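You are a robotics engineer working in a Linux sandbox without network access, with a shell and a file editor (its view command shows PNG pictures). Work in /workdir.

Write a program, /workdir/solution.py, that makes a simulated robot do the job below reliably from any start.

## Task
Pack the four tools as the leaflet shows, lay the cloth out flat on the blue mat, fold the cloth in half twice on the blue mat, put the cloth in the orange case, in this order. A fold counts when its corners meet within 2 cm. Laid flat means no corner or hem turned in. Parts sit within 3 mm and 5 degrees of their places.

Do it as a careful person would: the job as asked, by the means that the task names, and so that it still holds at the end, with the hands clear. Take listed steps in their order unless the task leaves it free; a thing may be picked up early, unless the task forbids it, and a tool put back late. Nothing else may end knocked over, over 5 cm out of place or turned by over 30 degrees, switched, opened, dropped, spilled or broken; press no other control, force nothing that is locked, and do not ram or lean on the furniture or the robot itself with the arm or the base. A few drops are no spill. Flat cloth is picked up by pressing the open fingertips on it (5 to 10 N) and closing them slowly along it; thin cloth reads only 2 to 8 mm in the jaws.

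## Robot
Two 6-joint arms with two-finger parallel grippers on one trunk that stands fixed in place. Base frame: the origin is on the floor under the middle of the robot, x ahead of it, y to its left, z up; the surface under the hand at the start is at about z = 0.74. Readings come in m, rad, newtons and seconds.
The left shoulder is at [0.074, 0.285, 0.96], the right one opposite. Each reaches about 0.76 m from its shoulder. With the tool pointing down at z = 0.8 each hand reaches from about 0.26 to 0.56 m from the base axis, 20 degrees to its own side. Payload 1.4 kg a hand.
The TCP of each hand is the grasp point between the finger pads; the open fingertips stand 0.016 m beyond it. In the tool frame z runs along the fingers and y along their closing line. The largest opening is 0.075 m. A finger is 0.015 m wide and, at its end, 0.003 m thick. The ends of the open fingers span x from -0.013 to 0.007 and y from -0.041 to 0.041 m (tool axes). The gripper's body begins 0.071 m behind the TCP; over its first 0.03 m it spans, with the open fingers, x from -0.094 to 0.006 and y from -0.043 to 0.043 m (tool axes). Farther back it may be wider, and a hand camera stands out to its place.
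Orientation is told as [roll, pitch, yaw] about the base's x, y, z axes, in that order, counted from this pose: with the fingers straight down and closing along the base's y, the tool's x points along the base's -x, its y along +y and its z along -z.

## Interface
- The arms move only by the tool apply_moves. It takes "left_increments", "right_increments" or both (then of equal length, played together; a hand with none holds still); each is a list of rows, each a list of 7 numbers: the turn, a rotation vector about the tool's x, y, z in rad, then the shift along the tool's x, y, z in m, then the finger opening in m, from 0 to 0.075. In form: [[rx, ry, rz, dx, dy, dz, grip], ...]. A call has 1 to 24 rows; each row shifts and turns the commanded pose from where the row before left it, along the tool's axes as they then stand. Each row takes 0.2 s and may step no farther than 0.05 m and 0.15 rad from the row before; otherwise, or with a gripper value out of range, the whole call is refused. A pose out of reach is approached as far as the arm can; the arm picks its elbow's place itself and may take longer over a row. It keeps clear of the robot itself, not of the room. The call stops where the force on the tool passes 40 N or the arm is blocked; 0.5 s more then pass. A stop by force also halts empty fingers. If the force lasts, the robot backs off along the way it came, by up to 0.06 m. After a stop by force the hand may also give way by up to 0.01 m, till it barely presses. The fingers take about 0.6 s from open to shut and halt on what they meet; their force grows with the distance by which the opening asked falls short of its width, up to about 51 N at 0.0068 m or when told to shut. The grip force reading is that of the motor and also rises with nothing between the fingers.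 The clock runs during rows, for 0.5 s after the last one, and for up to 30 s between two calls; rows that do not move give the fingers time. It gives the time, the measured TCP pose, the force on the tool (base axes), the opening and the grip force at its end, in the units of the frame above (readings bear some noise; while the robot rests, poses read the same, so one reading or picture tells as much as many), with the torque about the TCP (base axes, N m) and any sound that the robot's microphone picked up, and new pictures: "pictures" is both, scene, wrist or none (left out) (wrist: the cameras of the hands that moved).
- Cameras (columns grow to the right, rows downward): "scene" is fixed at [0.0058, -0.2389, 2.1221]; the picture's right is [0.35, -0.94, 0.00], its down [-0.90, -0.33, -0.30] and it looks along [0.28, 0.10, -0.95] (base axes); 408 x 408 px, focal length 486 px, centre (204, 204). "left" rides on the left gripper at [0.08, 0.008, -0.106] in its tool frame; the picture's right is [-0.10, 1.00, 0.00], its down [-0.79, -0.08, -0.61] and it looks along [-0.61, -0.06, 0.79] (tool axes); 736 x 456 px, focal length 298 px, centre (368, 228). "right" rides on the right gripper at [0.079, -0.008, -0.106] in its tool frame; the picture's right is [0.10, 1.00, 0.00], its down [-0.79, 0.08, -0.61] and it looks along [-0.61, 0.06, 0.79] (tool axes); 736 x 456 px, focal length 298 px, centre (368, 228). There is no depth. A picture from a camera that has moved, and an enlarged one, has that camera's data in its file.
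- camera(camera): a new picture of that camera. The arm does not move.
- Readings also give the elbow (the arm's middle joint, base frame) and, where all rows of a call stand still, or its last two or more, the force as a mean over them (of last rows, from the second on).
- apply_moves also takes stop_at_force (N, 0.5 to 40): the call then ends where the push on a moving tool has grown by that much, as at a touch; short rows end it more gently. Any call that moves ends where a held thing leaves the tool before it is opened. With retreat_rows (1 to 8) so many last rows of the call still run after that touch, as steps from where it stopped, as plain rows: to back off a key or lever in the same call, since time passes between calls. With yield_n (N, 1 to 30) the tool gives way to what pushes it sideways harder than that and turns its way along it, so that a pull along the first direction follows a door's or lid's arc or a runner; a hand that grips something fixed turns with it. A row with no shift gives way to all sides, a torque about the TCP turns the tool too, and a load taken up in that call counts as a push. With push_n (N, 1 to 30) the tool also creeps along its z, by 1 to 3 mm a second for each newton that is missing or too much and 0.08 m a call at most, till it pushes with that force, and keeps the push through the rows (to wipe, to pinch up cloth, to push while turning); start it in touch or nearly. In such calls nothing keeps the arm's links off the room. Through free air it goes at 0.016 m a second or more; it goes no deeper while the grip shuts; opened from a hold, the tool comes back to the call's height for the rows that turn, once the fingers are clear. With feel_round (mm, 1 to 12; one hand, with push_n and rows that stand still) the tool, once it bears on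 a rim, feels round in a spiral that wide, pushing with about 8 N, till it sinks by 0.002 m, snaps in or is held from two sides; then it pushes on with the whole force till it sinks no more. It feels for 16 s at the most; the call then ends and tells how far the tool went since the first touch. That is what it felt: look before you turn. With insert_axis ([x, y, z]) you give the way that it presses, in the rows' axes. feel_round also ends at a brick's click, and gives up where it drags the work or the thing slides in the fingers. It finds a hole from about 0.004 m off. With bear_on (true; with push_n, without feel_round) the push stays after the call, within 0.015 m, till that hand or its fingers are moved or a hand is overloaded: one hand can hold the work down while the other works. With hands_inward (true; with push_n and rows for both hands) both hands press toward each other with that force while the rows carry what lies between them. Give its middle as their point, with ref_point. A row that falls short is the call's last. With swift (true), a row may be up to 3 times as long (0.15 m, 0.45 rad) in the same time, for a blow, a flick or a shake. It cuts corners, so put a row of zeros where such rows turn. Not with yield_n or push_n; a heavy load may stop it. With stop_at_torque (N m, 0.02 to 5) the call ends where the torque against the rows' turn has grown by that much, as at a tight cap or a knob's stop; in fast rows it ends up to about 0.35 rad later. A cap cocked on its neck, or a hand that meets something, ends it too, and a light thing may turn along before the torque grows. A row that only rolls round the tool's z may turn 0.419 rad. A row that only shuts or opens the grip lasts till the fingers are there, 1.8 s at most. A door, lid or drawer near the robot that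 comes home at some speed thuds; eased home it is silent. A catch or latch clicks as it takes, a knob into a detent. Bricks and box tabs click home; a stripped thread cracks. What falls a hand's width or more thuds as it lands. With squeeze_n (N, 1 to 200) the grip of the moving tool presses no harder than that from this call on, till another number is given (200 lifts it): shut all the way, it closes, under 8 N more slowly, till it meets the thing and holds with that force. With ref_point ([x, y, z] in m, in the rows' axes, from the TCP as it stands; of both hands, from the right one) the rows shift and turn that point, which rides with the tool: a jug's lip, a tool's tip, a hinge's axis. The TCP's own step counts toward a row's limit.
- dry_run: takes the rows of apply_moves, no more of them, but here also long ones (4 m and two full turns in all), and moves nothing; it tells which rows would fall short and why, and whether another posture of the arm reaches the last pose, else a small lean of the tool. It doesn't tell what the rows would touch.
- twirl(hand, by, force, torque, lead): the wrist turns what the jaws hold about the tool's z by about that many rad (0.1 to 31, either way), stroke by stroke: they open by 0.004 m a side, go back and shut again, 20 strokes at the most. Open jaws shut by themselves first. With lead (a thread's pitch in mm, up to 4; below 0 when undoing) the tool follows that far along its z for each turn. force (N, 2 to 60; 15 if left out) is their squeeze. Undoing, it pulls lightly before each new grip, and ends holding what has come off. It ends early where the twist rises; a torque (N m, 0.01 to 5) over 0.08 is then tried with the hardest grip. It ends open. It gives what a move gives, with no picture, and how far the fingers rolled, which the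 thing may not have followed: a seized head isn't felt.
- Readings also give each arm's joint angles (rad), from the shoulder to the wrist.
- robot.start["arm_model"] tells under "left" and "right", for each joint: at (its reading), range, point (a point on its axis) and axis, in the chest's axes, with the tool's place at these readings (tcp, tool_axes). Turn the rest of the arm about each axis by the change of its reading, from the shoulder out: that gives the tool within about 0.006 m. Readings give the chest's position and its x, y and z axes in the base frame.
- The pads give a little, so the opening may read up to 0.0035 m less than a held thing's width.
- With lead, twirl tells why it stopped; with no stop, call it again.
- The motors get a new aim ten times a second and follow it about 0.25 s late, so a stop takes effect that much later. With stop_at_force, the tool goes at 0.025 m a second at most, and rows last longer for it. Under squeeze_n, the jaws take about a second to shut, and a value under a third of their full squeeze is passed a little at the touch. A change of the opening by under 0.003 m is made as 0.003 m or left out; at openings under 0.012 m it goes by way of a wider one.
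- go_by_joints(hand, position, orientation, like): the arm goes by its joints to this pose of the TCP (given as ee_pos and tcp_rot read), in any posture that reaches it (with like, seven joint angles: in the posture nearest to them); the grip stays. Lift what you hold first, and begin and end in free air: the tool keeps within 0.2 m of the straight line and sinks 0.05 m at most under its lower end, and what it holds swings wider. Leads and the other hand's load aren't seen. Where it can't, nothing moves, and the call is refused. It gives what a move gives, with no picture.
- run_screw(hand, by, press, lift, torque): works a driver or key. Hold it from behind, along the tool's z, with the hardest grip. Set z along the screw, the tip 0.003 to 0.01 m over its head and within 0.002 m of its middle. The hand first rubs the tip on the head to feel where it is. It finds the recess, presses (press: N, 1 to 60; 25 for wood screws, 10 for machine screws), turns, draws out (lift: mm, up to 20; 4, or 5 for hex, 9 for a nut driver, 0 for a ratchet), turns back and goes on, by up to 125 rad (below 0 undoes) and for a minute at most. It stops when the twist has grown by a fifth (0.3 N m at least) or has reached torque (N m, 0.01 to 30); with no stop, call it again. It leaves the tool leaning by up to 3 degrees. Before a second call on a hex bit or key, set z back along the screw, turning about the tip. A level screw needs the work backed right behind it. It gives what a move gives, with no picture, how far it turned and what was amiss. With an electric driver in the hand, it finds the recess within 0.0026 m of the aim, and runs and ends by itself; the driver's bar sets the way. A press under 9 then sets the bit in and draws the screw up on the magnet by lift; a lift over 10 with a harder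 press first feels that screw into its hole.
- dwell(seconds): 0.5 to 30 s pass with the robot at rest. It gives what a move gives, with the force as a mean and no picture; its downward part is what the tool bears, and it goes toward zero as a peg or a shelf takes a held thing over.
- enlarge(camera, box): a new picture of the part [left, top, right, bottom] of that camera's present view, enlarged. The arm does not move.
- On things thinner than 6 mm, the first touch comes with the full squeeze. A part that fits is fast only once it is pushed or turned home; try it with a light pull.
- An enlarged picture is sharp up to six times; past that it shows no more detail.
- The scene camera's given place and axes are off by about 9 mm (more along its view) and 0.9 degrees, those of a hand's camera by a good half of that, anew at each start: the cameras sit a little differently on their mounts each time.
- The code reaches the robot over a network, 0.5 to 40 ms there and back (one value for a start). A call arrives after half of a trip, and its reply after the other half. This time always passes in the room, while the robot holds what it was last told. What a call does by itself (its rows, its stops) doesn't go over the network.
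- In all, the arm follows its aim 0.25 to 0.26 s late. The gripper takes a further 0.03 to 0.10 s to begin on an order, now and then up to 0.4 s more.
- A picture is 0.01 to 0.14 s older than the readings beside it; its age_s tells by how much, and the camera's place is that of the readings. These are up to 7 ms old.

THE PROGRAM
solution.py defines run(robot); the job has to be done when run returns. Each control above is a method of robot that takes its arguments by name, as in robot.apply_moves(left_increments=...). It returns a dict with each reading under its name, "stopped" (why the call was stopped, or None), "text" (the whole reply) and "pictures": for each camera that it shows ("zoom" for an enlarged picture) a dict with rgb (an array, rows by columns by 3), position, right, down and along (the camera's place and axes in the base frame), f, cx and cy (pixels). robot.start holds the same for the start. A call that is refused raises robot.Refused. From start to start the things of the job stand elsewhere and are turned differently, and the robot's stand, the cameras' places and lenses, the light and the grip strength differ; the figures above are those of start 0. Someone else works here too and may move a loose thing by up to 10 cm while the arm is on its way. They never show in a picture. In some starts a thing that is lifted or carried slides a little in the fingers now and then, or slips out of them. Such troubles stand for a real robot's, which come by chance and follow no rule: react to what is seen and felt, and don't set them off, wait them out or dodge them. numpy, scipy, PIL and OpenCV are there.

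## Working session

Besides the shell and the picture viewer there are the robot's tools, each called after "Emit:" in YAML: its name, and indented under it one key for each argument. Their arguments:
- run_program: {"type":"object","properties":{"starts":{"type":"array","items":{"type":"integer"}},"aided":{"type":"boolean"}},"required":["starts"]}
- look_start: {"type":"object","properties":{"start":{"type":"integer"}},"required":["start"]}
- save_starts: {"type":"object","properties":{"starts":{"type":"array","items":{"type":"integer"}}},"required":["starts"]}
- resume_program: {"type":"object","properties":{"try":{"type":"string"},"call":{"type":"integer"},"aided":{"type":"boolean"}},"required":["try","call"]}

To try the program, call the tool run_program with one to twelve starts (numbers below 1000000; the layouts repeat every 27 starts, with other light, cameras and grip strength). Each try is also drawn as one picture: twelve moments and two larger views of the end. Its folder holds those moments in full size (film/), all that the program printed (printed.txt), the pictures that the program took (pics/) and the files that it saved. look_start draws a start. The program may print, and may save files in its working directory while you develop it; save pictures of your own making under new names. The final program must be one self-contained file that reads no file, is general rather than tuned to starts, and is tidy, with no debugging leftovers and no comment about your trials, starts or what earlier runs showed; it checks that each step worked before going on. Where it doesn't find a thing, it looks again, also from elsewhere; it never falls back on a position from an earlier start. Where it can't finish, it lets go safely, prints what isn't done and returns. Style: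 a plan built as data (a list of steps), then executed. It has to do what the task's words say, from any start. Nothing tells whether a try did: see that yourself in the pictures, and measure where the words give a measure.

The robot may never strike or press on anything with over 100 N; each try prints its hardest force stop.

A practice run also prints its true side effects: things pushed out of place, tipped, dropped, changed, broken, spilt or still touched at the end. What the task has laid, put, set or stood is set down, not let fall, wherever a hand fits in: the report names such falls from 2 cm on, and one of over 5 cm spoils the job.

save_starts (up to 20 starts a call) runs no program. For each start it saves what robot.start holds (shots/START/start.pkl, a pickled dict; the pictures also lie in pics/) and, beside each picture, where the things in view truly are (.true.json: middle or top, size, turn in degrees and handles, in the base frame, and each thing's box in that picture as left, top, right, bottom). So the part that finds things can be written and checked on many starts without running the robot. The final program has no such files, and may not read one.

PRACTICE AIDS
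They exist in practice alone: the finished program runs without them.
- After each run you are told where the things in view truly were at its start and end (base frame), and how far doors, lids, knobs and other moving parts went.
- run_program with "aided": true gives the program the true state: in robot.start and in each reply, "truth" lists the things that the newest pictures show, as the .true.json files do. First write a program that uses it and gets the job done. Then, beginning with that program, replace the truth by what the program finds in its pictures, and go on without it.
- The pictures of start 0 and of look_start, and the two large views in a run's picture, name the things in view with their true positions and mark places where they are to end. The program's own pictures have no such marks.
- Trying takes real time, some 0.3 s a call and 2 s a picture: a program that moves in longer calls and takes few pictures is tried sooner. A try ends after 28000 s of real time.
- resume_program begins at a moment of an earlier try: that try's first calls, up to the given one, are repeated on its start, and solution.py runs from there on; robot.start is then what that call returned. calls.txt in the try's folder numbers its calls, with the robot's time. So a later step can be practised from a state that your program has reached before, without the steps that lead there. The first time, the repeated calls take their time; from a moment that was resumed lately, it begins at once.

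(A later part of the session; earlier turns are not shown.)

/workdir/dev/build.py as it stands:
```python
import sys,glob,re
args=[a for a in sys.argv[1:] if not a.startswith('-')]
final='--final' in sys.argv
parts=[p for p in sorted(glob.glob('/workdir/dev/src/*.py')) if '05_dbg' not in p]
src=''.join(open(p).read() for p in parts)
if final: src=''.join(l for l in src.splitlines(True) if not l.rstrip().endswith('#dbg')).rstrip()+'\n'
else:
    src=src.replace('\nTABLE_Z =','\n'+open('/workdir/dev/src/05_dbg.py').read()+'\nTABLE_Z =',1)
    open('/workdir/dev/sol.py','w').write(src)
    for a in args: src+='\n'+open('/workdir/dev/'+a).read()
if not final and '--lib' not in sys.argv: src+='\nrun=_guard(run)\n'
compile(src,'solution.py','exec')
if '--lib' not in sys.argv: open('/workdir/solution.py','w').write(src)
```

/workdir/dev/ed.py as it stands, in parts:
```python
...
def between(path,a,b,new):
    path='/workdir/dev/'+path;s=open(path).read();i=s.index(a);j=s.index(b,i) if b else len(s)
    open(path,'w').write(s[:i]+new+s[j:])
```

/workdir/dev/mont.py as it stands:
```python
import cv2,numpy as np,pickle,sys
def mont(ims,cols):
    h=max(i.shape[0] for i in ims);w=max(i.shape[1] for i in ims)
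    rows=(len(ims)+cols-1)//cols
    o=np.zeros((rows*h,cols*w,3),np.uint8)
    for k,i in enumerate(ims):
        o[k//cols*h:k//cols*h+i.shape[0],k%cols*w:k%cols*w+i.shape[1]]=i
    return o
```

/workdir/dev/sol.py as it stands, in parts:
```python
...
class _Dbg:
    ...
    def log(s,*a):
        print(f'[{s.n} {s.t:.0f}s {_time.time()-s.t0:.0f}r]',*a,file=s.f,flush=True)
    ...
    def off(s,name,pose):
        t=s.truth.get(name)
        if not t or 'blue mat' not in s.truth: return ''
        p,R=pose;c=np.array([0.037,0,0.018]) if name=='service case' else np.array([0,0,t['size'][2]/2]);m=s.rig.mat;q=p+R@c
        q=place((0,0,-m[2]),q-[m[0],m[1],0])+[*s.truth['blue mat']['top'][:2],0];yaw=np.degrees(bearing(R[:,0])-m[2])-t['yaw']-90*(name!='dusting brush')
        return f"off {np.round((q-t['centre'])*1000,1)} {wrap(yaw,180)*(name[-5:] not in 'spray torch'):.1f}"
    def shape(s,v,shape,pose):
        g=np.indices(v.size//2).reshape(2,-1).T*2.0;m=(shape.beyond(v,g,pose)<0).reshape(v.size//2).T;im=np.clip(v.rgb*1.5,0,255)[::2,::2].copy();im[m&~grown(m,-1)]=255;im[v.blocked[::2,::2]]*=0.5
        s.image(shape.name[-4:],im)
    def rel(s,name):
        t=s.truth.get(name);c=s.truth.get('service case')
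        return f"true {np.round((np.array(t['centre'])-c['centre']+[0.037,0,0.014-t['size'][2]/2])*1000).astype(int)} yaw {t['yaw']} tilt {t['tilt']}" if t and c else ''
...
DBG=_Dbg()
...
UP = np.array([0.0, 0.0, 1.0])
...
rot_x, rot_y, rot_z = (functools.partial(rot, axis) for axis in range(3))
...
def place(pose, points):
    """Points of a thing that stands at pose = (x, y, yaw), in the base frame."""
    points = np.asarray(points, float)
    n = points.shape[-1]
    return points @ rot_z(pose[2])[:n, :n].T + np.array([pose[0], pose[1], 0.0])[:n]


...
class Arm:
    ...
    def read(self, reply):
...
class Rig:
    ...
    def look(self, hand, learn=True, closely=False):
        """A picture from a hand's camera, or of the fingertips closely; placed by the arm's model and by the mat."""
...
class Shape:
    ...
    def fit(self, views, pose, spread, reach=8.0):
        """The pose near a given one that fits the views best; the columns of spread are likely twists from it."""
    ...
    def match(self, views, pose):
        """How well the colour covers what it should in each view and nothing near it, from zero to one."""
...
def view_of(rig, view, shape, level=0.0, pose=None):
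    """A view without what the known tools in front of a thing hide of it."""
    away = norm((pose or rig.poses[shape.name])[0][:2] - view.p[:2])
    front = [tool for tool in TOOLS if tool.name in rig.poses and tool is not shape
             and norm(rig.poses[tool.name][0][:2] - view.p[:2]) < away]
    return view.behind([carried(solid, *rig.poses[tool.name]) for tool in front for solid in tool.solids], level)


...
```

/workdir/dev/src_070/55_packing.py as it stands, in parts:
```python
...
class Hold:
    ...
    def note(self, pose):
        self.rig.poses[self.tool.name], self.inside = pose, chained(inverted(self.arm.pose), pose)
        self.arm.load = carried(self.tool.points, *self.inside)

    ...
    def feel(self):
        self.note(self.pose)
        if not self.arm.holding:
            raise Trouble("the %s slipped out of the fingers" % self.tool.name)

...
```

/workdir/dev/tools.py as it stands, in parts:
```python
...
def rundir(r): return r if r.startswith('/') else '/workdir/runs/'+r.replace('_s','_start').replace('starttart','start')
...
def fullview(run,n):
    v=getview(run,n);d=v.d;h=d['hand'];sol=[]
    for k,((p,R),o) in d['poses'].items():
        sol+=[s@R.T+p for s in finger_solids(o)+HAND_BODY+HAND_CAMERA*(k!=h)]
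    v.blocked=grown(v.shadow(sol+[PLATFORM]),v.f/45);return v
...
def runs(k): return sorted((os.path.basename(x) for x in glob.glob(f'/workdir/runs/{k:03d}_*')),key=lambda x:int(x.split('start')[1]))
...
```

```bash
cd /workdir/dev; cat src/60_sheet.py; cat q42.py; ls /workdir/runs | sed 's/_start.*//' | sort | uniq -c | tail -22 | tr '\n' ' '
```

```text
# ------------------------------------------------------- the cloth's outline

CLOTH = 0.308
AHEAD = np.array([1.0, 0.0])


class Corner:
    """A convex point of the cloth's outline; its flaw is below one if it looks like a free corner."""

    def __init__(self, sheet, index):
        self.index, self.point = index, sheet.rim[index]
        self.stretches = [sheet.stretch(index, way) for way in (1, -1)]
        self.lengths = [norm(stretch[-1] - stretch[0]) for stretch in self.stretches]
        self.inward = unit(sum(unit(sheet.walk(index, way, 0.03)[-1] - self.point) for way in (1, -1)))
        fits = [self.fitted([sheet.walk(index, way, reach)[3:] for way in (1, -1)]) for reach in (0.045, 0.08)]
        self.flaw, self.angle, self.apex = min(fits, key=lambda fit: fit[0])

    def fitted(self, arms):
        ways = np.array([unit(arm[len(arm) // 2:].mean(0) - arm[:len(arm) // 2].mean(0)) for arm in arms])
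        angle = np.arccos(np.clip(ways[0] @ ways[1], -1, 1))
        gaps = [normal @ (arm.mean(0) - self.point) for normal, arm in zip(left_of(ways), arms)]
        apex = self.point + np.linalg.lstsq(left_of(ways), gaps, rcond=0.1)[0]
        bluntness = (self.point - apex) @ self.inward
        flaws = (angle - np.pi / 2) / 0.4, max(bluntness - 0.003, 0) / 0.008, max(0.06 - min(self.lengths), 0) / 0.03
        return np.linalg.norm(flaws), angle, apex


class Sheet:
    """The patch of the table that the cloth covers in all of some views.

    Its area is told as a share of the whole cloth's, and its rim runs anticlockwise.
    """

    CELL, RIM_STEP = 0.0015, 0.002
    ORIGIN, CELLS = np.array([0.15, -0.62]), (920, 420)

    def __init__(self, views, level=MAT_Z + 0.002):
        rows, columns = np.indices(self.CELLS)
        grid = at(self.ORIGIN + self.CELL * np.dstack([columns, rows]), level)
        cloth, self.bare = np.zeros(self.CELLS, bool), np.zeros(self.CELLS, bool)
        for view in views:
            pixels = view.pixels(grid)
            inside = ((pixels > 1) & (pixels < view.size - 2)).all(-1)
            pixels = pixels[inside]
            free, yellow = view.free(pixels), is_cloth(view.rgb)
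            cloth[inside] |= free & (view.sample(yellow, pixels) > 0.5)
            self.bare[inside] |= free & (view.sample(~yellow & ~is_yellowish(view.rgb), pixels) > 0.5)
        found = patches(grown(grown(cloth & ~self.bare, -1), 1), 0.002 / self.CELL ** 2)
        if not found:
            raise Trouble("the cloth is not in view")
        self.views, self.mask = views, ndimage.binary_fill_holes(found[0])
        self.area = self.mask.sum() * (self.CELL / CLOTH) ** 2
        inside, outside = (cv2.distanceTransform(m.astype(np.uint8), cv2.DIST_L2, 5) for m in (self.mask, ~self.mask))
        self.depths = (inside - outside) * self.CELL
        self.hidden = self.spots(grown(self.mask, 3) & grown(~cloth & ~self.bare & ~self.mask, -1))
        rim = ndimage.gaussian_filter1d(outline(self.mask)[0][::-1] * self.CELL + self.ORIGIN, 1.2, 0, mode="wrap")
        run = np.r_[0, np.cumsum(norm(np.diff(rim, axis=0)))]
        self.rim = np.array([np.interp(np.arange(0, run[-1], self.RIM_STEP), run, x) for x in rim.T]).T
        self.middle = self.spots(self.mask).mean(0)
        DBG.dump("sheet", dict(rim=self.rim, views=[getattr(v, "n", 0) for v in views], hidden=self.hidden))  #dbg

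    def spots(self, mask):
        return self.ORIGIN + self.CELL * np.argwhere(mask)[:, ::-1]

    def depth(self, points):
        """How far points lie inside the rim."""
        cells = (np.asarray(points) - self.ORIGIN) / self.CELL
        return ndimage.map_coordinates(self.depths, [cells[..., 1], cells[..., 0]], order=1, mode="nearest")

    def walk(self, index, way, length):
        return self.rim[(index + way * np.arange(int(length / self.RIM_STEP))) % len(self.rim)]

    def stretch(self, index, way):
        """The rim from a point on, for as long as it runs straight."""
        points = self.walk(index, way, 1.25 * CLOTH)
        offsets = points - points[0]
        chords = unit(offsets)
        strays = np.abs(np.tril(left_of(chords) @ offsets.T)).max(1)
        bent = np.flatnonzero(strays > 0.008 + 0.03 * norm(offsets))
        if not len(bent):
            return points
        last = np.abs(offsets[:bent[0]] @ left_of(chords[bent[0]])).argmax()
        return points[:max(last, bent[0] - 20, 2) + 1]

    def corners(self):
        back, ahead = (unit(np.roll(self.rim, k, 0) - self.rim) for k in (9, -9))
        turn = np.arctan2((left_of(-back) * ahead).sum(1), (-back * ahead).sum(1))
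        peaks = (turn == ndimage.maximum_filter1d(turn, 21, mode="wrap")) & (turn > 0.6)
        return [Corner(self, index) for index in np.flatnonzero(peaks)]

    def footing(self, pose, width, reach):
        """The least shift that puts a hand's open fingertips wholly on the cloth, or as much so as may be."""
        ends = carried(box((-0.007, 0.007), (-width / 2 - 0.0015, width / 2 + 0.0015), (TIP,)), *pose)[:, :2]
        shifts = box(*[np.arange(-reach, reach + 1e-6, 0.002)] * 2, (0,))[:, :2]
        depth = self.depth(ends + shifts[:, None]).min(1)
        return shifts[(norm(shifts) + 6 * np.maximum(0.006 - depth, 0)).argmin()]

    def frame(self, ahead=AHEAD):
        """The corners of the least rectangle around the rim, anticlockwise from the near right one, facing ahead."""
        points = cv2.boxPoints(cv2.minAreaRect((self.rim * 1000).astype(np.float32))) / 1000.0
        offsets = points - points.mean(0)
        return points[np.argsort(wrap(bearing(offsets) - bearing(ahead)))]

    def quad(self, ahead=AHEAD):
        """The rim's outermost points toward the frame's corners."""
        frame = self.frame(ahead)
        outward = unit(frame - np.roll(frame, 1, 0)) + unit(frame - np.roll(frame, -1, 0))
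        return self.rim[(self.rim @ outward.T).argmax(0)]

    def square(self, ahead=AHEAD):
        """Where the lines meet that run along the middle parts of the four sides; curled corners do not shift them."""
        frame, lines = self.frame(ahead), []
        for start, end in zip(frame, np.roll(frame, -1, 0)):
            way = unit(end - start)
            run, depth = (self.rim - start) @ way, (self.rim - start) @ left_of(way)
            near = (np.abs(run / norm(end - start) - 0.5) < 0.36) & (depth < 0.04)
            run, depth, weights = run[near], depth[near], None
            for _ in range(3):
                slope, offset = np.polyfit(run, depth, 1, w=weights)
                weights = 1 / (1 + np.maximum(depth - slope * run - offset, 0) / 0.002)
            normal = left_of(way + slope * left_of(way))
            lines.append(np.r_[normal, normal @ (start + offset * left_of(way))])
        return np.array([np.linalg.solve(pair[:, :2], pair[:, 2]) for pair in np.stack([np.roll(lines, 1, 0), lines], 1)])

    def side_middle(self, ahead, side):
        """The rim's point halfway along the right, far, left or near side (0 to 3), and the way inward from it."""
        start, end = np.roll(self.square(ahead), -side, 0)[:2]
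        middle, inward = (start + end) / 2, left_of(unit(end - start))
        return middle - self.depth([middle + 0.01 * inward])[0] * inward + 0.01 * inward, inward

    def sides(self, ahead=AHEAD):
        """The lengths of the quad's right, far, left and near side, and how far the rim caves in and bulges at each."""
        quad = self.quad(ahead)
        depths = self.depth(np.linspace(quad, np.roll(quad, -1, 0), 21, axis=1)[:, 2:-2])
        DBG.log("sides", *[np.round(x * 1000).astype(int) for x in (norm(np.roll(quad, -1, 0) - quad), -depths.min(1), depths.max(1))], round(self.area, 3), np.round(self.middle, 3))  #dbg
        return norm(np.roll(quad, -1, 0) - quad), -depths.min(1), depths.max(1)

    def trimmed(self, views, least):
        """The outline that more views leave, which must keep a least share of its area."""
        sheet = Sheet(self.views + views)
        DBG.log("trimmed", round(sheet.area / self.area, 3))  #dbg
        if sheet.area < least * self.area:
            raise Trouble("the cloth has been moved")
        return sheet


from tools import *
import sol as S
F=pickle.load(open('folds.pkl','rb'))
def chords(rim,way,offs):
    u=rim@way;v=rim@left_of(way);o=[]
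    for t in offs:
        k=np.flatnonzero((u-t)*(np.roll(u,-1)-t)<=0);o.append(np.ptp(v[k]) if len(k) else 0)
    return np.array(o)*1000
for kind in ('once','twic'):
  rows=[]
  for f in F:
    if f['kind']!=kind: continue
    s=S.Sheet.__new__(S.Sheet);s.rim=rim=f['rim'];C=f['C'][:,:2];a=cv2.contourArea((rim*1000).astype(np.float32))/308**2
    ahead=SLANT if kind=='once' else SPINEWARD;fr=s.frame(ahead);way=unit(fr[1]-fr[0]);u=rim@way;v=rim@left_of(way)
    if kind=='once': g=min(max(norm(C[0]-C[j]),norm(C[[k for k in(1,2,3) if k!=j][0]]-C[[k for k in(1,2,3) if k!=j][1]])) for j in(1,2,3))
    else: g=max(norm(a_-b) for a_ in C for b in C)
    W=chords(rim,way,u.min()+np.array([0.02,0.035,0.05,0.075]));L=chords(rim,left_of(way),np.r_[v.min()+np.array([0.015,0.04]),v.mean(),v.max()-np.array([0.04,0.015])])
    try: q=s.square(ahead);b=np.array([norm(rim-c).min() for c in q])*1000
    except: b=np.zeros(4)
    rows.append((g,f"{f['run'][1:3]} {f['run'][-3:]} g{g:3.0f} a{a:.3f} fr {norm(fr[1]-fr[0])*1000:.0f} {norm(fr[2]-fr[1])*1000:.0f} W{W.round().astype(int)} L{L.round().astype(int)} b{b.round().astype(int)}"))
  print(kind);print('\n'.join(x for g,x in sorted(rows)))
      1 051       1 052       1 053       1 054       1 055      12 056       1 057      12 058       1 059       1 060       1 061       1 062       1 063       1 064       1 065       1 066       1 067       1 068       1 069       1 070      12 071      12 072 
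```

```bash
cd /workdir/dev; diff <(cat src_070/75_fold.py) src/75_fold.py | head -70; diff src_070/70_cloth.py src/70_cloth.py; diff src_057/70_cloth.py src_070/70_cloth.py | head -60;  cat q16.py | head -40
```

```text
114c114
<     edge, crease = (Stance(rig, hand, spot + 0.0025 * left_of(SLANT), inward) for hand, (spot, inward) in middles.items())
---
>     edge, crease = (Stance(rig, hand, spot + 0.002 * left_of(SLANT), inward) for hand, (spot, inward) in middles.items())
117c117
<         for stance, weight, tilt in ((edge, 9, 0.5), (crease, 3, 0.25))], WIDE, force=FIRM)
---
>         for stance, weight, tilt in ((edge, 9, 0.5), (crease, 3, 0.22))], WIDEST, force=FIRM)
122c122
<                 "left": (shoulder("left") + aside @ (p - shoulder("left")) + 0.05 * UP, aside @ R, WIDE)}, rest=1)
---
>                 "left": (shoulder("left") + aside @ (p - shoulder("left")) + 0.05 * UP, aside @ R, WIDEST)}, rest=1)
125,126c125,126
<     for depth in (0.0025, 0.005, 0.008):
<         rig.go("left", p + 0.03 * UP, R, WIDE, rest=1)
---
>     for depth in (0.003, 0.005, 0.007):
>         rig.go("left", p + 0.03 * UP, R, WIDEST, rest=1)
140,141c140,142
<     rig.shift(SIDE, np.zeros(3), grip=0.026, rows=2, rest=1)
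<     rig.shift(SIDE, 0.07 * UP, step=0.018)
---
>     topple_ridge(rig, SIDE, SPINEWARD)
>     check_fold(rig, SPINEWARD, CLOTH / 2)
>     smooth_top_layer(rig, rig.sheet)
4c4
< WIDE, FIRM = 0.044, 18.0
---
> WIDE, WIDEST, FIRM = 0.044, 0.072, 18.0
5a6,8
> # Shares of the way and of the height by which a hanging cloth is laid; on so round an arc its lower edge trails.
> LAYING_ARC = ((0.0, 1.03), (0.18, 0.93), (0.37, 0.8), (0.6, 0.57), (0.81, 0.26), (0.93, 0.05), (1.0, 0.0))
> DOUBLED_ARC = ((0.0, 1.0), (0.25, 0.9), (0.5, 0.72), (0.72, 0.45), (0.88, 0.14), (1.0, 0.0))
168,170c171,172
<     carry_cloth(rig, [stop(at(start + share * (end - start), MAT_Z + z), span) for share, z in (
<         (0.0, depth + 0.02), (0.3, 0.72 * depth), (0.6, 0.36 * depth + floor / 3), (0.87, floor + 0.006), (1.0, floor))],
<         step=0.028)
---
>     carry_cloth(rig, [stop(at(start + share * (end - start), MAT_Z + floor + height * (depth + 0.007 - floor)), span)
>                       for share, height in (DOUBLED_ARC if doubled else LAYING_ARC)], step=0.028)
294,298c296,297
< def hem_pinch(hand, corner, other_end, inward, doubled, clear=False):
<     """A pinch at one end of an edge whose ridge runs along that edge.
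< 
<     Farther in, it takes only the top layer of a doubled cloth; clear of the corner, it does not curl that.
<     """
---
> def hem_pinch(hand, corner, other_end, inward, doubled):
>     """A pinch at one end of an edge whose ridge runs along that edge; farther in, it takes a doubled cloth's top layer."""
301c300
<     spot = corner.point + (0.042 if clear and corner.flaw < 1.5 else 0.014 + deep) * way + deep * inward
---
>     spot = corner.point + (0.014 + deep) * way + deep * inward
393c392
<             pinches = [hem_pinch(hands[k], ends[k], ends[1 - k].point, inward, doubled, sheet.area > 0.6) for k in (0, 1)]
---
>             pinches = [hem_pinch(hands[k], ends[k], ends[1 - k].point, inward, doubled) for k in (0, 1)]
408c407
<     shares = ({hand: 0.5 + 0.28 * side * np.sign(way[0]) for hand, side in SIDE.items()} if abs(way[0]) > 0.7
---
>     shares = ({hand: 0.5 + 0.35 * side * np.sign(way[0]) for hand, side in SIDE.items()} if abs(way[0]) > 0.7
454c453
<                -sheet.depth(sheet.square()).min() / 0.009)
---
>                -sheet.depth(sheet.square()).min() / 0.0105)
507c506
<         curled = square[(sheet.depth(square) < -0.007) | hemmed & ((square - sheet.middle) @ self.trailing < 0)]
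---
>         curled = square[(sheet.depth(square) < -0.009) | hemmed & ((square - sheet.middle) @ self.trailing < 0)]
from q9 import *
def ev(run):
    return [(int(l[1:].split()[0]),l.split('] ',1)[1].strip()) for l in open(rundir(run)+'/dbg.txt') if l.startswith('[')]
SL=SLANT
if __name__=='__main__':
  for r in runs(int(sys.argv[1])):
    E=ev(r)
    for i,(n,l) in enumerate(E):
        if l!='FLAT': continue
        j=next((k for k in range(i,len(E)) if E[k][1].startswith(('cloth once','cloth failed'))),None)
        if j is None: continue
        C=cornersof(E[i+1][1]);pin=[x for _,x in E[i:j] if x.startswith('PINCH')]
        print(r[-3:],n,'flat z',(C[:,2]-743).astype(int).tolist(),'len',norm(np.roll(C,-1,0)-C).astype(int).tolist(),E[i-1][1][6:].split('] 0')[0][:70],[x for _,x in E[i:j] if x.startswith('shut')][0][5:].replace("'",'').replace('.0,',',').replace('.0]',']'))
        for _,x in E[i+2:j+1]:
            if x.startswith(('cloth laid','cloth once')):
                C=cornersof(x);u=C[:,:2]@left_of(SL);o=np.argsort(u);s=''
                for a,b in (o[:2],o[2:]):
                    a,b=(a,b) if C[a,:2]@SL<C[b,:2]@SL else (b,a);d=C[b]-C[a];s+=' | along %d across %d z %d %d'%(d[:2]@SL,d[:2]@left_of(SL),C[a,2]-743,C[b,2]-743)
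                print('    ',x[6:10],s,E[j+2][1] if 'once' in x and j+2<len(E) else '')
```

```bash
cd /workdir/dev; ls /workdir/runs/058_start110/ | head -20; cp -r src src_072; cat q46.py | head -40; cat q41.py
```

```text
calls.txt
dbg.txt
film
film.png
pics
printed.txt
sheet0004.pkl
sheet0006.pkl
sheet0010.pkl
sheet0020.pkl
sheet0022.pkl
sheet0035.pkl
sheet0037.pkl
sheet0054.pkl
sheet0056.pkl
sheet0060.pkl
sheet0076.pkl
sheet0080.pkl
sheet0096.pkl
sheet0107.pkl
from q16 import *
for k in sys.argv[1:]:
  for r in runs(int(k)):
    E=ev(r)
    for i,(n,l) in enumerate(E):
        if not l.startswith('cloth flat'): continue
        F=cornersof(l);far=F[:,0]>F[:,0].mean();left=F[:,1]>F[:,1].mean()
        try: order=[int(np.flatnonzero((far==f)&(left==s))[0]) for f,s in((1,0),(0,0),(0,1),(1,1))]
        except: continue
        face='AB'[int(sum(F[i,0]*F[(i+1)%4,1]-F[i,1]*F[(i+1)%4,0] for i in range(4))>0)]
        o=f'{r[:3]} {r[-3:]} {face}{order[0]%2} {order}';done=0
        for _,x in E[i+1:]:
            if x.startswith(('cloth failed','cloth flat ')): break
            if x.startswith('cloth once'):
                C=cornersof(x)[order];o+=' 1: %4d,%3d/%3d,%3d'%tuple(v for a,b in((0,1),(3,2)) for v in(-(C[a]-C[b])[:2]@SLANT,(C[a]-C[b])[:2]@left_of(SLANT)))
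            if x.startswith('cloth twice'):
                C=cornersof(x)[order];d=(C-C.mean(0))[:,:2];a=d@left_of(SPINEWARD);b=-d@SPINEWARD
                o+='  S %4d Ib %3d It %3d  L %3d Lb %3d Lt %3d gap %d'%((a[2]+a[3]-a[0]-a[1])/2,a[1]-a[0],a[2]-a[3],(b[2]+b[3]-b[0]-b[1])/2,b[1]-b[0],b[2]-b[3],max(norm(p-q) for p in d for q in d));break
        print(o)
from q16 import *
from tools import *
out=[]
for k in sys.argv[1:]:
  for r in runs(int(k)):
    E=ev(r);C=checkpoints(r)
    for n,l in E:
        if l.startswith(('cloth once','cloth twice')) and C:
            c=min(C,key=lambda c:abs(c-n-0.5))
            if abs(c-n)>2: continue
            s=[x for x in sheets(r) if x<=c][-1];d=pickle.load(open(f'{rundir(r)}/sheet{s:04d}.pkl','rb'))
            out.append(dict(run=r,c=c,kind=l[6:10],C=cornersof(l),rim=d['rim']))
pickle.dump(out,open('folds.pkl','wb'));print(len(out))
```

```bash
cd /workdir/dev; python - <<'E'
from ed import *
p='src/55_packing.py'
between(p,'''        """Make sure that the tool is still held, and see whether it has slid down between the fingers."""''','''        DBG.shape(views[0], self.tool, self.pose)  #dbg''','''        """Make sure that the tool is still held, and see whether it has slid down or swung between the fingers."""
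        self.feel()
        views, (p, R) = [view_of(self.rig, self.rig.look("right", learn=False), self.tool)], self.pose
        pivot, axes = self.arm.pose
        poses = [(p - slide * UP, R) for slide in np.arange(0, 0.04, 0.002)]
        scores = [self.tool.match(views, pose)[0] + 0.1 * (pose is poses[0]) for pose in poses]
        if max(scores) < 0.95:
            swing = 0.2 * np.r_[np.cross(axes[:, 1], p - pivot), axes[:, 1]]
            twists = np.array([swing, np.r_[0.004 * axes[:, 0], 0, 0, 0], np.r_[0.004 * axes[:, 2], 0, 0, 0]]).T
            poses.append(self.tool.fit(views, poses[np.argmax(scores)], twists, 25.0))
            scores.append(self.tool.match(views, poses[-1])[0] - 0.05)
        DBG.log("held", round(scores[0] - 0.1, 2), round(max(scores), 2), np.argmax(scores), self.arm.opening, DBG.off(self.tool.name, poses[np.argmax(scores)]), DBG.rel(self.tool.name))  #dbg
        self.note(poses[np.argmax(scores)])
''')
E
grep -n "def check" -A18 src/55_packing.py | tail -6; cat ed.py; grep -h "held" /workdir/runs/072_start*/dbg.txt | awk '{print $3,$4,$5}' | sort | awk '{printf "%s/%s/%s ",$1,$2,$3}' | cut -c1-1500; grep -n "held\|dipped\|over" /workdir/runs/072_start302/dbg.txt | cut -c1-170 | sed -n 8,30p
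```

```text
113-        self.note(poses[np.argmax(scores)])
114-        DBG.shape(views[0], self.tool, self.pose)  #dbg
115-
116-    def hand_for(self, pose, height):
117-        """The hand's pose that has the tool at some height over a pose."""
118-        return chained((pose[0] + height * UP, pose[1]), inverted(self.inside))
def sub(path,old,new,count=1):
    path='/workdir/dev/'+path;s=open(path).read()
    assert old in s,(path,old[:60])
    open(path,'w').write(s.replace(old,new,count))
def between(path,a,b,new):
    path='/workdir/dev/'+path;s=open(path).read();i=s.index(a);j=s.index(b,i) if b else len(s)
    open(path,'w').write(s[:i]+new+s[j:])
1037r]/held/0.86 1048r]/held/0.84 1072r]/held/0.83 1094r]/held/0.83 1120r]/held/0.83 1140r]/held/0.82 1161r]/held/0.84 1172r]/held/0.87 1253r]/held/0.84 1260r]/!!/STOP 1371r]/held/0.0 1389r]/held/0.0 1435r]/held/0.97 143r]/held/0.84 1445r]/held/0.84 146r]/held/0.85 1471r]/held/0.83 1490r]/held/0.84 149r]/held/0.88 150r]/held/0.79 1516r]/held/0.83 151r]/held/0.74 152r]/held/0.96 1534r]/held/0.83 153r]/held/0.76 153r]/held/0.86 154r]/held/0.61 154r]/held/0.75 154r]/held/0.97 1576r]/held/0.94 157r]/held/0.86 1580r]/held/0.95 158r]/held/0.8 158r]/held/0.89 1599r]/held/0.94 160r]/held/0.89 161r]/held/0.97 162r]/held/0.91 1630r]/held/0.95 1647r]/held/0.94 166r]/held/0.78 1673r]/held/0.93 1698r]/held/0.93 1707r]/!!/STOP 175r]/held/0.81 1822r]/held/0.19 182r]/held/0.74 1839r]/held/0.0 1882r]/held/0.94 1891r]/held/0.95 189r]/held/0.78 189r]/held/0.85 189r]/held/0.87 1907r]/held/0.95 192r]/held/1.0 1933r]/held/0.95 1957r]/held/0.94 195r]/held/0.85 1973r]/held/0.94 197r]/held/0.76 197r]/held/0.86 197r]/held/0.87 197r]/held/0.99 2001r]/held/0.95 2011r]/held/0.93 201r]/held/0.87 201r]/held/0.99 203r]/held/1.0 2098r]/held/0.96 2109r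]/held/0.91 211r]/held/0.86 2133r]/held/0.89 213r]/held/0.87 216r]/held/0.99 217r]/held/0.94 217r]/held/0.97 217r]/held/0.98 2181r]/held/0.95 2188r]/held/0.95 219r]/held/0.96 2206r]/held/0.95 2219r]/held/0.94 2235r]/held/0.94 2249r]/held/0.94 224r]/held/0.93 224r]/held/0.97 225r]/held/0.97 2267r]/held/0.94 2275r]/held/0.92 227r]/held/0.86 227r]/held/0.87 227r]/h
101:[86 109s 199r] over off [-0.9 -0.5  1.2] -0.9 true [141  20  33] yaw 91.0 tilt 0
102:[88 111s 201r] dipped 0.0165 true [141  20  17] yaw 91.0 tilt 0
114:[102 126s 227r] held 0.98 0.98 0.0 0.0392 off [ 1.6 -0.8  0.5] -0.4 true [286 109  34] yaw -111.0 tilt 2
116:[104 131s 235r] held 0.73 0.74 0.006 0.0395 off [ 0.9 -1.6  5.5] 0.0 true [138 -32  51] yaw 0.0 tilt 12
124:[111 136s 242r] over off [ 0.3 -1.4  5.8] 0.0 true [140 -33  28] yaw 0.0 tilt 13
125:[113 138s 245r] dipped 0.0288 true [141 -33  25] yaw 0.0 tilt 13
126:[114 139s 247r] dipped 0.0284 true [141 -33  25] yaw 0.0 tilt 13
127:[116 140s 250r] held 0.73 0.75 0.006 0.0395 off [ 0.9 -1.2  5.1] -0.3 true [138 -33  42] yaw 0.0 tilt 13
135:[122 145s 256r] over off [ 0.9 -2.3  5.1] 0.0 true [135 -32  29] yaw 0.0 tilt 13
136:[124 146s 258r] dipped 0.0286 true [136 -32  25] yaw 0.0 tilt 13
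137:[125 148s 261r] dipped 0.028 true [137 -32  25] yaw 0.0 tilt 13
138:[127 149s 265r] held 0.73 0.75 0.006 0.0395 off [ 0.6 -0.6  5.7] -0.2 true [133 -33  41] yaw 0.0 tilt 13
146:[134 155s 271r] over off [ 0.4 -1.3  5.6] 0.1 true [142 -33  28] yaw 0.0 tilt 13
147:[136 156s 274r] dipped 0.0287 true [144 -33  25] yaw 0.0 tilt 13
148:[137 158s 276r] dipped 0.0283 true [144 -33  25] yaw 0.0 tilt 13
149:[139 159s 279r] held 0.74 0.75 0.006 0.0395 off [ 0.2 -0.8  4.8] -0.0 true [142 -33  42] yaw 0.0 tilt 13
157:[145 164s 284r] over off [ 1.  -1.4  5.6] -0.0 true [139 -29  29] yaw 0.0 tilt 13
158:[147 165s 287r] dipped 0.0289 true [141 -29  26] yaw 0.0 tilt 13
159:[148 167s 290r] dipped 0.0285 true [141 -29  26] yaw 0.0 tilt 13
160:[150 168s 293r] held 0.73 0.75 0.006 0.0395 off [ 0.4 -1.2  5.1] -0.2 true [140 -29  43] yaw 0.0 tilt 13
168:[157 173s 300r] over off [ 1.  -1.2  5.4] 0.0 true [139 -37  28] yaw 0.0 tilt 13
169:[159 175s 303r] dipped 0.0279 true [141 -37  24] yaw 0.0 tilt 13
170:[160 176s 305r] dipped 0.0274 true [141 -37  24] yaw 0.0 tilt 13
```

```bash
cd /workdir/dev; cat src/05_dbg.py; grep -n "def getview" -A22 tools.py
```

```text
np.set_printoptions(legacy='1.25',suppress=True,linewidth=200)
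import pickle as _pickle, time as _time, json as _json
def _freeze(o):
    if isinstance(o,dict): return {k:_freeze(v) for k,v in o.items()}
    if type(o) in(list,tuple): return type(o)(_freeze(v) for v in o)
    if globals().get(type(o).__name__) is type(o) and hasattr(o,'__dict__'): return {'__cls__':type(o).__name__,**_freeze(vars(o))}
    return o
def _thaw(o):
    if isinstance(o,dict):
        d={k:_thaw(v) for k,v in o.items()}
        if '__cls__' in d:
            c=globals()[d.pop('__cls__')];x=c.__new__(c);vars(x).update(d);return x
        return d
    if type(o) in(list,tuple): return type(o)(_thaw(v) for v in o)
    return o
class _Proxy:
    def __init__(s,r): s._r=r; s.start=r.start; s.Refused=r.Refused
    def __getattr__(s,n):
        f=getattr(s._r,n)
        def g(**k):
            t=_time.time(); r=f(**k); DBG.n+=1; DBG.real+=_time.time()-t
            if r.get('truth'):
                for x in r['truth']: DBG.truth[x['name']]=x
            if 'time_s' in r: DBG.t=r['time_s']
            odd=[f'{a}: {r[a]}' for a in r if 'out of reach' in a or 'sound' in a or 'heard' in a]
            if r.get('stopped'): odd.append('STOP '+r['stopped'])
            if odd and n!='dry_run': DBG.log('!!',*odd)
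            return r
        return g
class _Dbg:
    f=None;n=0;t=0;real=0;truth={};k=0;t0=_time.time()
    def start(s,rig):
        s.rig=rig; s.raw=rig.robot; s.scene=getattr(s,'scene',None) or rig.robot.start['pictures']['scene']; rig.robot=_Proxy(rig.robot); s.f=open('dbg.txt','w')
        for x in rig.robot.start.get('truth') or []: s.truth[x['name']]=x
    def log(s,*a):
        print(f'[{s.n} {s.t:.0f}s {_time.time()-s.t0:.0f}r]',*a,file=s.f,flush=True)
    def view(s,hand,v,pic):
        a=s.rig.arms.get(hand)
        d=dict(hand=hand,n=s.n,p=v.p,R=v.R,f=v.f,centre=v.centre,gain=v.gain,mat=s.rig.mat,truth=dict(s.truth))
        if a: d.update(pose=a.pose,lens=a.lens(),opening=a.opening,q=a.q,model=a.model,poses={h:(b.pose,b.opening) for h,b in s.rig.arms.items()})
        _pickle.dump(d,open(f'v{s.n:04d}.pkl','wb')); v.n=s.n
    def off(s,name,pose):
        t=s.truth.get(name)
        if not t or 'blue mat' not in s.truth: return ''
        p,R=pose;c=np.array([0.037,0,0.018]) if name=='service case' else np.array([0,0,t['size'][2]/2]);m=s.rig.mat;q=p+R@c
        q=place((0,0,-m[2]),q-[m[0],m[1],0])+[*s.truth['blue mat']['top'][:2],0];yaw=np.degrees(bearing(R[:,0])-m[2])-t['yaw']-90*(name!='dusting brush')
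        return f"off {np.round((q-t['centre'])*1000,1)} {wrap(yaw,180)*(name[-5:] not in 'spray torch'):.1f}"
    def shape(s,v,shape,pose):
        g=np.indices(v.size//2).reshape(2,-1).T*2.0;m=(shape.beyond(v,g,pose)<0).reshape(v.size//2).T;im=np.clip(v.rgb*1.5,0,255)[::2,::2].copy();im[m&~grown(m,-1)]=255;im[v.blocked[::2,::2]]*=0.5
        s.image(shape.name[-4:],im)
    def rel(s,name):
        t=s.truth.get(name);c=s.truth.get('service case')
        return f"true {np.round((np.array(t['centre'])-c['centre']+[0.037,0,0.014-t['size'][2]/2])*1000).astype(int)} yaw {t['yaw']} tilt {t['tilt']}" if t and c else ''
    def cloth(s,tag):
        c=s.truth.get('cloth')
        if c: s.log('cloth',tag,(np.array(c['own_corners'])*1000).round().astype(int).tolist(),c['lies_open'],c['top_z'])
    def image(s,name,im):
        cv2.imwrite(f'd{s.n:04d}_{name}.jpg',np.clip(im,0,255).astype(np.uint8)[...,::-1] if im.ndim==3 else np.clip(im,0,255).astype(np.uint8),[cv2.IMWRITE_JPEG_QUALITY,90])
    def begin(s,rig,robot): return rig,0
    def dump(s,name,obj): _pickle.dump(_freeze(obj),open(f'{name}{s.n:04d}.pkl','wb'))
    def checkpoint(s,**extra):
        s.rig.robot.dwell(seconds=0.5)
        st=dict(arms={h:vars(a) for h,a in s.rig.arms.items()},rig={k:v for k,v in vars(s.rig).items() if k not in('robot','arms','reply','sheet')},n=s.n,t=s.t,extra=extra,truth=s.truth,scene=dict(position=s.scene['position']))
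        _pickle.dump(_freeze(st),open(f'state{s.n:04d}.pkl','wb')); s.log('checkpoint',s.n,*extra)
    def resume(s,robot,path):
        st=_thaw(_pickle.load(open(path,'rb')));rig=Rig.__new__(Rig);vars(rig).update(st['rig']);rig.robot=robot;rig.jammed=False;rig.arms={}
        for h,d in st['arms'].items(): rig.arms[h]=Arm.__new__(Arm);rig.arms[h].adrift=False;vars(rig.arms[h]).update(d)
        rig.blocks={k:b if type(b) is list else [b] for k,b in rig.blocks.items()};rig.sheet=None;rig.bumped=False;vars(rig).setdefault('poses',{});rig.packed=set(vars(rig).get('packed',[]));[vars(a).setdefault('load',None) for a in rig.arms.values()]
        s.truth=st['truth'];s.n=st['n'];s.scene=st['scene'];s.start(rig)
        return rig,st['extra']
DBG=_Dbg()

def _guard(f):
    def run(robot):
        try: f(robot)
        except BaseException as e:
            import traceback;DBG.log(traceback.format_exc());print('EXC',repr(e)[:100],[x.lineno for x in traceback.extract_tb(e.__traceback__)])
    return run
def where(e):
    import traceback;return [f'{x.name}:{x.lineno}' for x in traceback.extract_tb(e.__traceback__)][1:]
10:def getview(run,n):
11-    d=pickle.load(open(f'{rundir(run)}/v{n:04d}.pkl','rb'));f=picfile(run,n);j=json.load(open(f[:-4]+'.json'));j['rgb']=cv2.imread(f)[:,:,::-1]
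12-    v=View(j,d['gain']);v.p,v.R=d['p'],d['R'];v.d=d;v.n=n
13-    return v
14-def show(ims,cols,name='m1',scale=1):
15-    o=mont([np.clip(i,0,255).astype(np.uint8) for i in ims],cols)
16-    if scale!=1: o=cv2.resize(o,None,fx=scale,fy=scale,interpolation=cv2.INTER_AREA if scale<1 else cv2.INTER_CUBIC)
17-    cv2.imwrite(f'/workdir/dev/{name}.png',o)
18-def ortho(v,x0,x1,y0,y1,z,res):
19-    X,Y=np.meshgrid(np.arange(x1,x0,-res),np.arange(y1,y0,-res),indexing='ij')
20-    return v.sample(v.rgb,v.pixels(at(np.dstack([X,Y]),z)))[...,::-1].copy()
21-def fit(im,w=736,h=456):
22-    s=min(w/im.shape[1],h/im.shape[0]);im=cv2.resize(im,None,fx=s,fy=s,interpolation=cv2.INTER_AREA if s<1 else cv2.INTER_CUBIC)
23-    return cv2.copyMakeBorder(im,0,max(0,h-im.shape[0]),0,max(0,w-im.shape[1]),0)[:h,:w]
24-def checkpoints(run): return sorted(int(x[-8:-4]) for x in glob.glob(f'{rundir(run)}/state????.pkl'))
25-def topview(run,n,c=None,half=0.26,res=0.0013,z=0.745):
26-    v=getview(run,n);t=v.d['truth'].get('cloth');c=v.d['mat'] if c is None else c
27-    im=np.ascontiguousarray(ortho(v,c[0]-half,c[0]+half,c[1]-half,c[1]+half,z,res))
28-    if t:
29-        for k,p in enumerate(t['own_corners']): u=(int((c[1]+half-p[1])/res),int((c[0]+half-p[0])/res));cv2.circle(im,u,2,(0,0,255),-1);cv2.putText(im,str(k),u,0,0.5,(0,0,255),1)
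30-    cv2.putText(im,f'{run[-7:]} {n}',(2,14),0,0.5,(255,255,255),1);return im
31-def log(run,pat='.',skip='register|travel|viewp|settle',w=190):
32-    for l in open(rundir(run)+'/dbg.txt').read().splitlines():
```

```bash
cd /workdir/dev; python build.py --lib >/dev/null; grep -n "def fullview" -A12 tools.py; cat > t20.py <<'E'
from tools import *
import sol as S, re
for r in runs(72):
    if r[-3:]=='305': continue
    L=open(rundir(r)+'/dbg.txt').read().splitlines();name=None;o=[]
    for l in L:
        m=re.match(r'\[(\d+) .*?\] grip (\w+ \w+)',l)
        if m: name=m.group(2)
        m=re.match(r'\[(\d+) .*?\] held (\S+) (\S+) (\S+) \S+ off \[(.*?)\] (\S+) true .* tilt (\d+)',l)
        if not m or len(o)>9: continue
        v=fullview(r,int(m.group(1)));tool=next(t for t in S.TOOLS if t.name==name);t=v.d['truth'][name];mt=v.d['mat']
        q=np.array(t['centre'])+np.array(m.group(5).split(),float)/1000-[*v.d['truth']['blue mat']['top'][:2],0]
        q=S.place((0,0,mt[2]),q)+[mt[0],mt[1],0];yaw=np.radians(float(m.group(6))+t['yaw']+90*(name!='dusting brush'))+mt[2]
        p,R=q-t['size'][2]/2*UP,S.rot_z(yaw);views=[v];pivot,axes=v.d['pose']
        poses = [(p - slide * UP, R) for slide in np.arange(0, 0.04, 0.002)]
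        scores = [tool.match(views, pose)[0] + 0.1 * (pose is poses[0]) for pose in poses]
        swing = 0.2 * np.r_[np.cross(axes[:, 1], p - pivot), axes[:, 1]]
        twists = np.array([swing, np.r_[0.004 * axes[:, 0], 0, 0, 0], np.r_[0.004 * axes[:, 2], 0, 0, 0]]).T
        f=tool.fit(views, poses[np.argmax(scores)], twists, 25.0)
        o.append(f"{name[-5:]} {scores[0]-.1:.2f}>{tool.match(views,f)[0]:.2f} {np.degrees(np.arccos(min(1,f[1][2,2]))):.0f}/{m.group(7)}")
    print(r[-3:],' | '.join(o))
E
python t20.py
```

```text
37:def fullview(run,n):
38-    v=getview(run,n);d=v.d;h=d['hand'];sol=[]
39-    for k,((p,R),o) in d['poses'].items():
40-        sol+=[s@R.T+p for s in finger_solids(o)+HAND_BODY+HAND_CAMERA*(k!=h)]
41-    v.blocked=grown(v.shadow(sol+[PLATFORM]),v.f/45);return v
42-def drawsheet(run,S,n,c=None,half=0.26,res=0.0019,corners=True):
43-    c=S.middle if c is None else c;im=topview(run,n,c,half,res)
44-    px=lambda p:np.round(np.c_[(c[1]+half-np.atleast_2d(p)[:,1])/res,(c[0]+half-np.atleast_2d(p)[:,0])/res]).astype(np.int32)
45-    cv2.polylines(im,[px(S.rim)],True,(0,0,0),1)
46-    for u in px(S.hidden) if len(S.hidden) else []: cv2.circle(im,tuple(u),1,(255,0,255))
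47-    for k in S.corners() if corners else []:
48-        u=px(k.point)[0];good=k.flaw<1;cv2.circle(im,tuple(u),4,(0,255,0) if good else (255,255,255),1)
49-        if k.flaw<2: cv2.putText(im,f'{k.flaw:.1f}',tuple(u+[4,12]),0,0.4,(255,255,255),1)
200 spray 0.78>0.83 2/1 | spray 0.75>0.80 2/1 | uller 0.91>0.87 7/4 | uller 0.91>0.94 4/3 | uller 0.92>0.94 1/1 | brush 0.98>0.98 4/1 | brush 0.97>0.98 4/0 | brush 0.97>0.98 3/0 | torch 0.92>0.97 5/0 | torch 0.91>0.96 6/1
203 spray 0.84>0.85 0/2 | spray 0.87>0.89 1/1 | uller 0.98>0.98 0/3 | uller 0.99>0.98 0/3 | uller 0.93>0.95 3/3 | uller 0.97>0.98 2/3 | uller 0.96>0.96 1/2 | brush 0.97>0.97 2/2 | brush 0.97>0.99 2/1 | brush 0.90>0.90 0/1
209 spray 0.81>0.83 5/1 | spray 0.72>0.73 3/2 | uller 0.92>0.96 2/2 | uller 0.86>0.95 1/0 | uller 0.96>0.97 1/1 | brush 0.98>0.99 2/1 | brush 0.99>0.99 0/1 | torch 0.95>0.99 3/0 | torch 0.83>0.99 4/1 | torch 0.94>0.99 4/1
300 spray 0.75>0.76 1/3 | spray 0.90>0.94 2/2 | uller 0.98>0.99 1/2 | uller 0.96>0.96 2/3 | uller 0.92>0.93 0/1 | uller 0.90>0.91 1/1 | uller 0.89>0.91 1/1 | brush 0.91>1.00 0/0 | brush 0.93>0.96 0/0 | torch 0.98>0.98 2/2
302 spray 0.84>0.89 2/2 | spray 0.86>0.91 0/1 | uller 0.83>0.81 3/3 | uller 0.84>0.88 4/3 | brush 0.97>0.98 2/2 | brush 0.73>0.99 12/12 | brush 0.73>0.99 13/13 | brush 0.72>0.98 13/13 | brush 0.73>0.99 13/13 | brush 0.73>0.99 13/13
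306 spray 0.95>0.98 1/1 | spray 0.86>0.87 0/1 | uller 0.85>0.84 3/3 | uller 0.85>0.86 5/2 | uller 0.87>0.85 6/1 | brush 0.99>0.99 0/1 | brush 0.95>0.97 5/0 | torch 0.98>0.99 3/1 | torch 0.97>0.99 2/0
307 spray 0.75>0.76 2/3 | spray 0.89>0.90 4/2 | uller 0.99>0.98 0/3 | uller 0.98>0.97 1/1 | brush 0.94>0.96 0/1 | brush 0.95>0.97 0/1 | torch 0.93>0.98 3/1 | torch 0.93>0.99 4/1
315 spray 0.73>0.75 2/2 | spray 0.88>0.91 5/2 | uller 0.88>0.91 1/3 | uller 0.87>0.90 4/3 | uller 0.87>0.93 1/1 | uller 0.87>0.93 1/1 | uller 0.87>0.93 1/1 | uller 0.88>0.93 1/1 | uller 0.87>0.93 2/1 | uller 0.85>0.90 1/3
316 spray 0.96>0.97 0/2 | spray 0.97>0.98 1/0 | uller 0.96>0.98 3/4 | uller 0.95>0.99 3/3 | uller 0.91>0.92 2/2 | uller 0.89>0.96 2/1 | brush 0.95>0.97 4/3 | brush 0.99>0.99 1/1 | brush 0.93>0.95 0/1 | brush 0.95>0.98 1/1
318 spray 0.61>0.60 4/2 | spray 0.78>0.77 2/1 | torch 0.98>0.97 3/2 | torch 0.93>0.94 3/1 | uller 0.96>0.98 1/6 | uller 0.90>0.92 1/4 | uller 0.90>0.91 3/3 | uller 0.91>0.91 2/3 | uller 0.92>0.89 2/0 | brush 0.94>0.95 1/1
319 spray 0.78>0.79 0/1 | spray 0.79>0.81 2/2 | uller 0.97>0.96 5/3 | uller 0.96>0.96 0/3 | uller 0.95>0.94 1/2 | uller 0.94>0.95 1/3 | brush 0.88>0.92 1/1 | brush 0.87>0.93 1/1 | torch 0.99>0.99 0/1 | torch 0.98>0.99 0/1
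```

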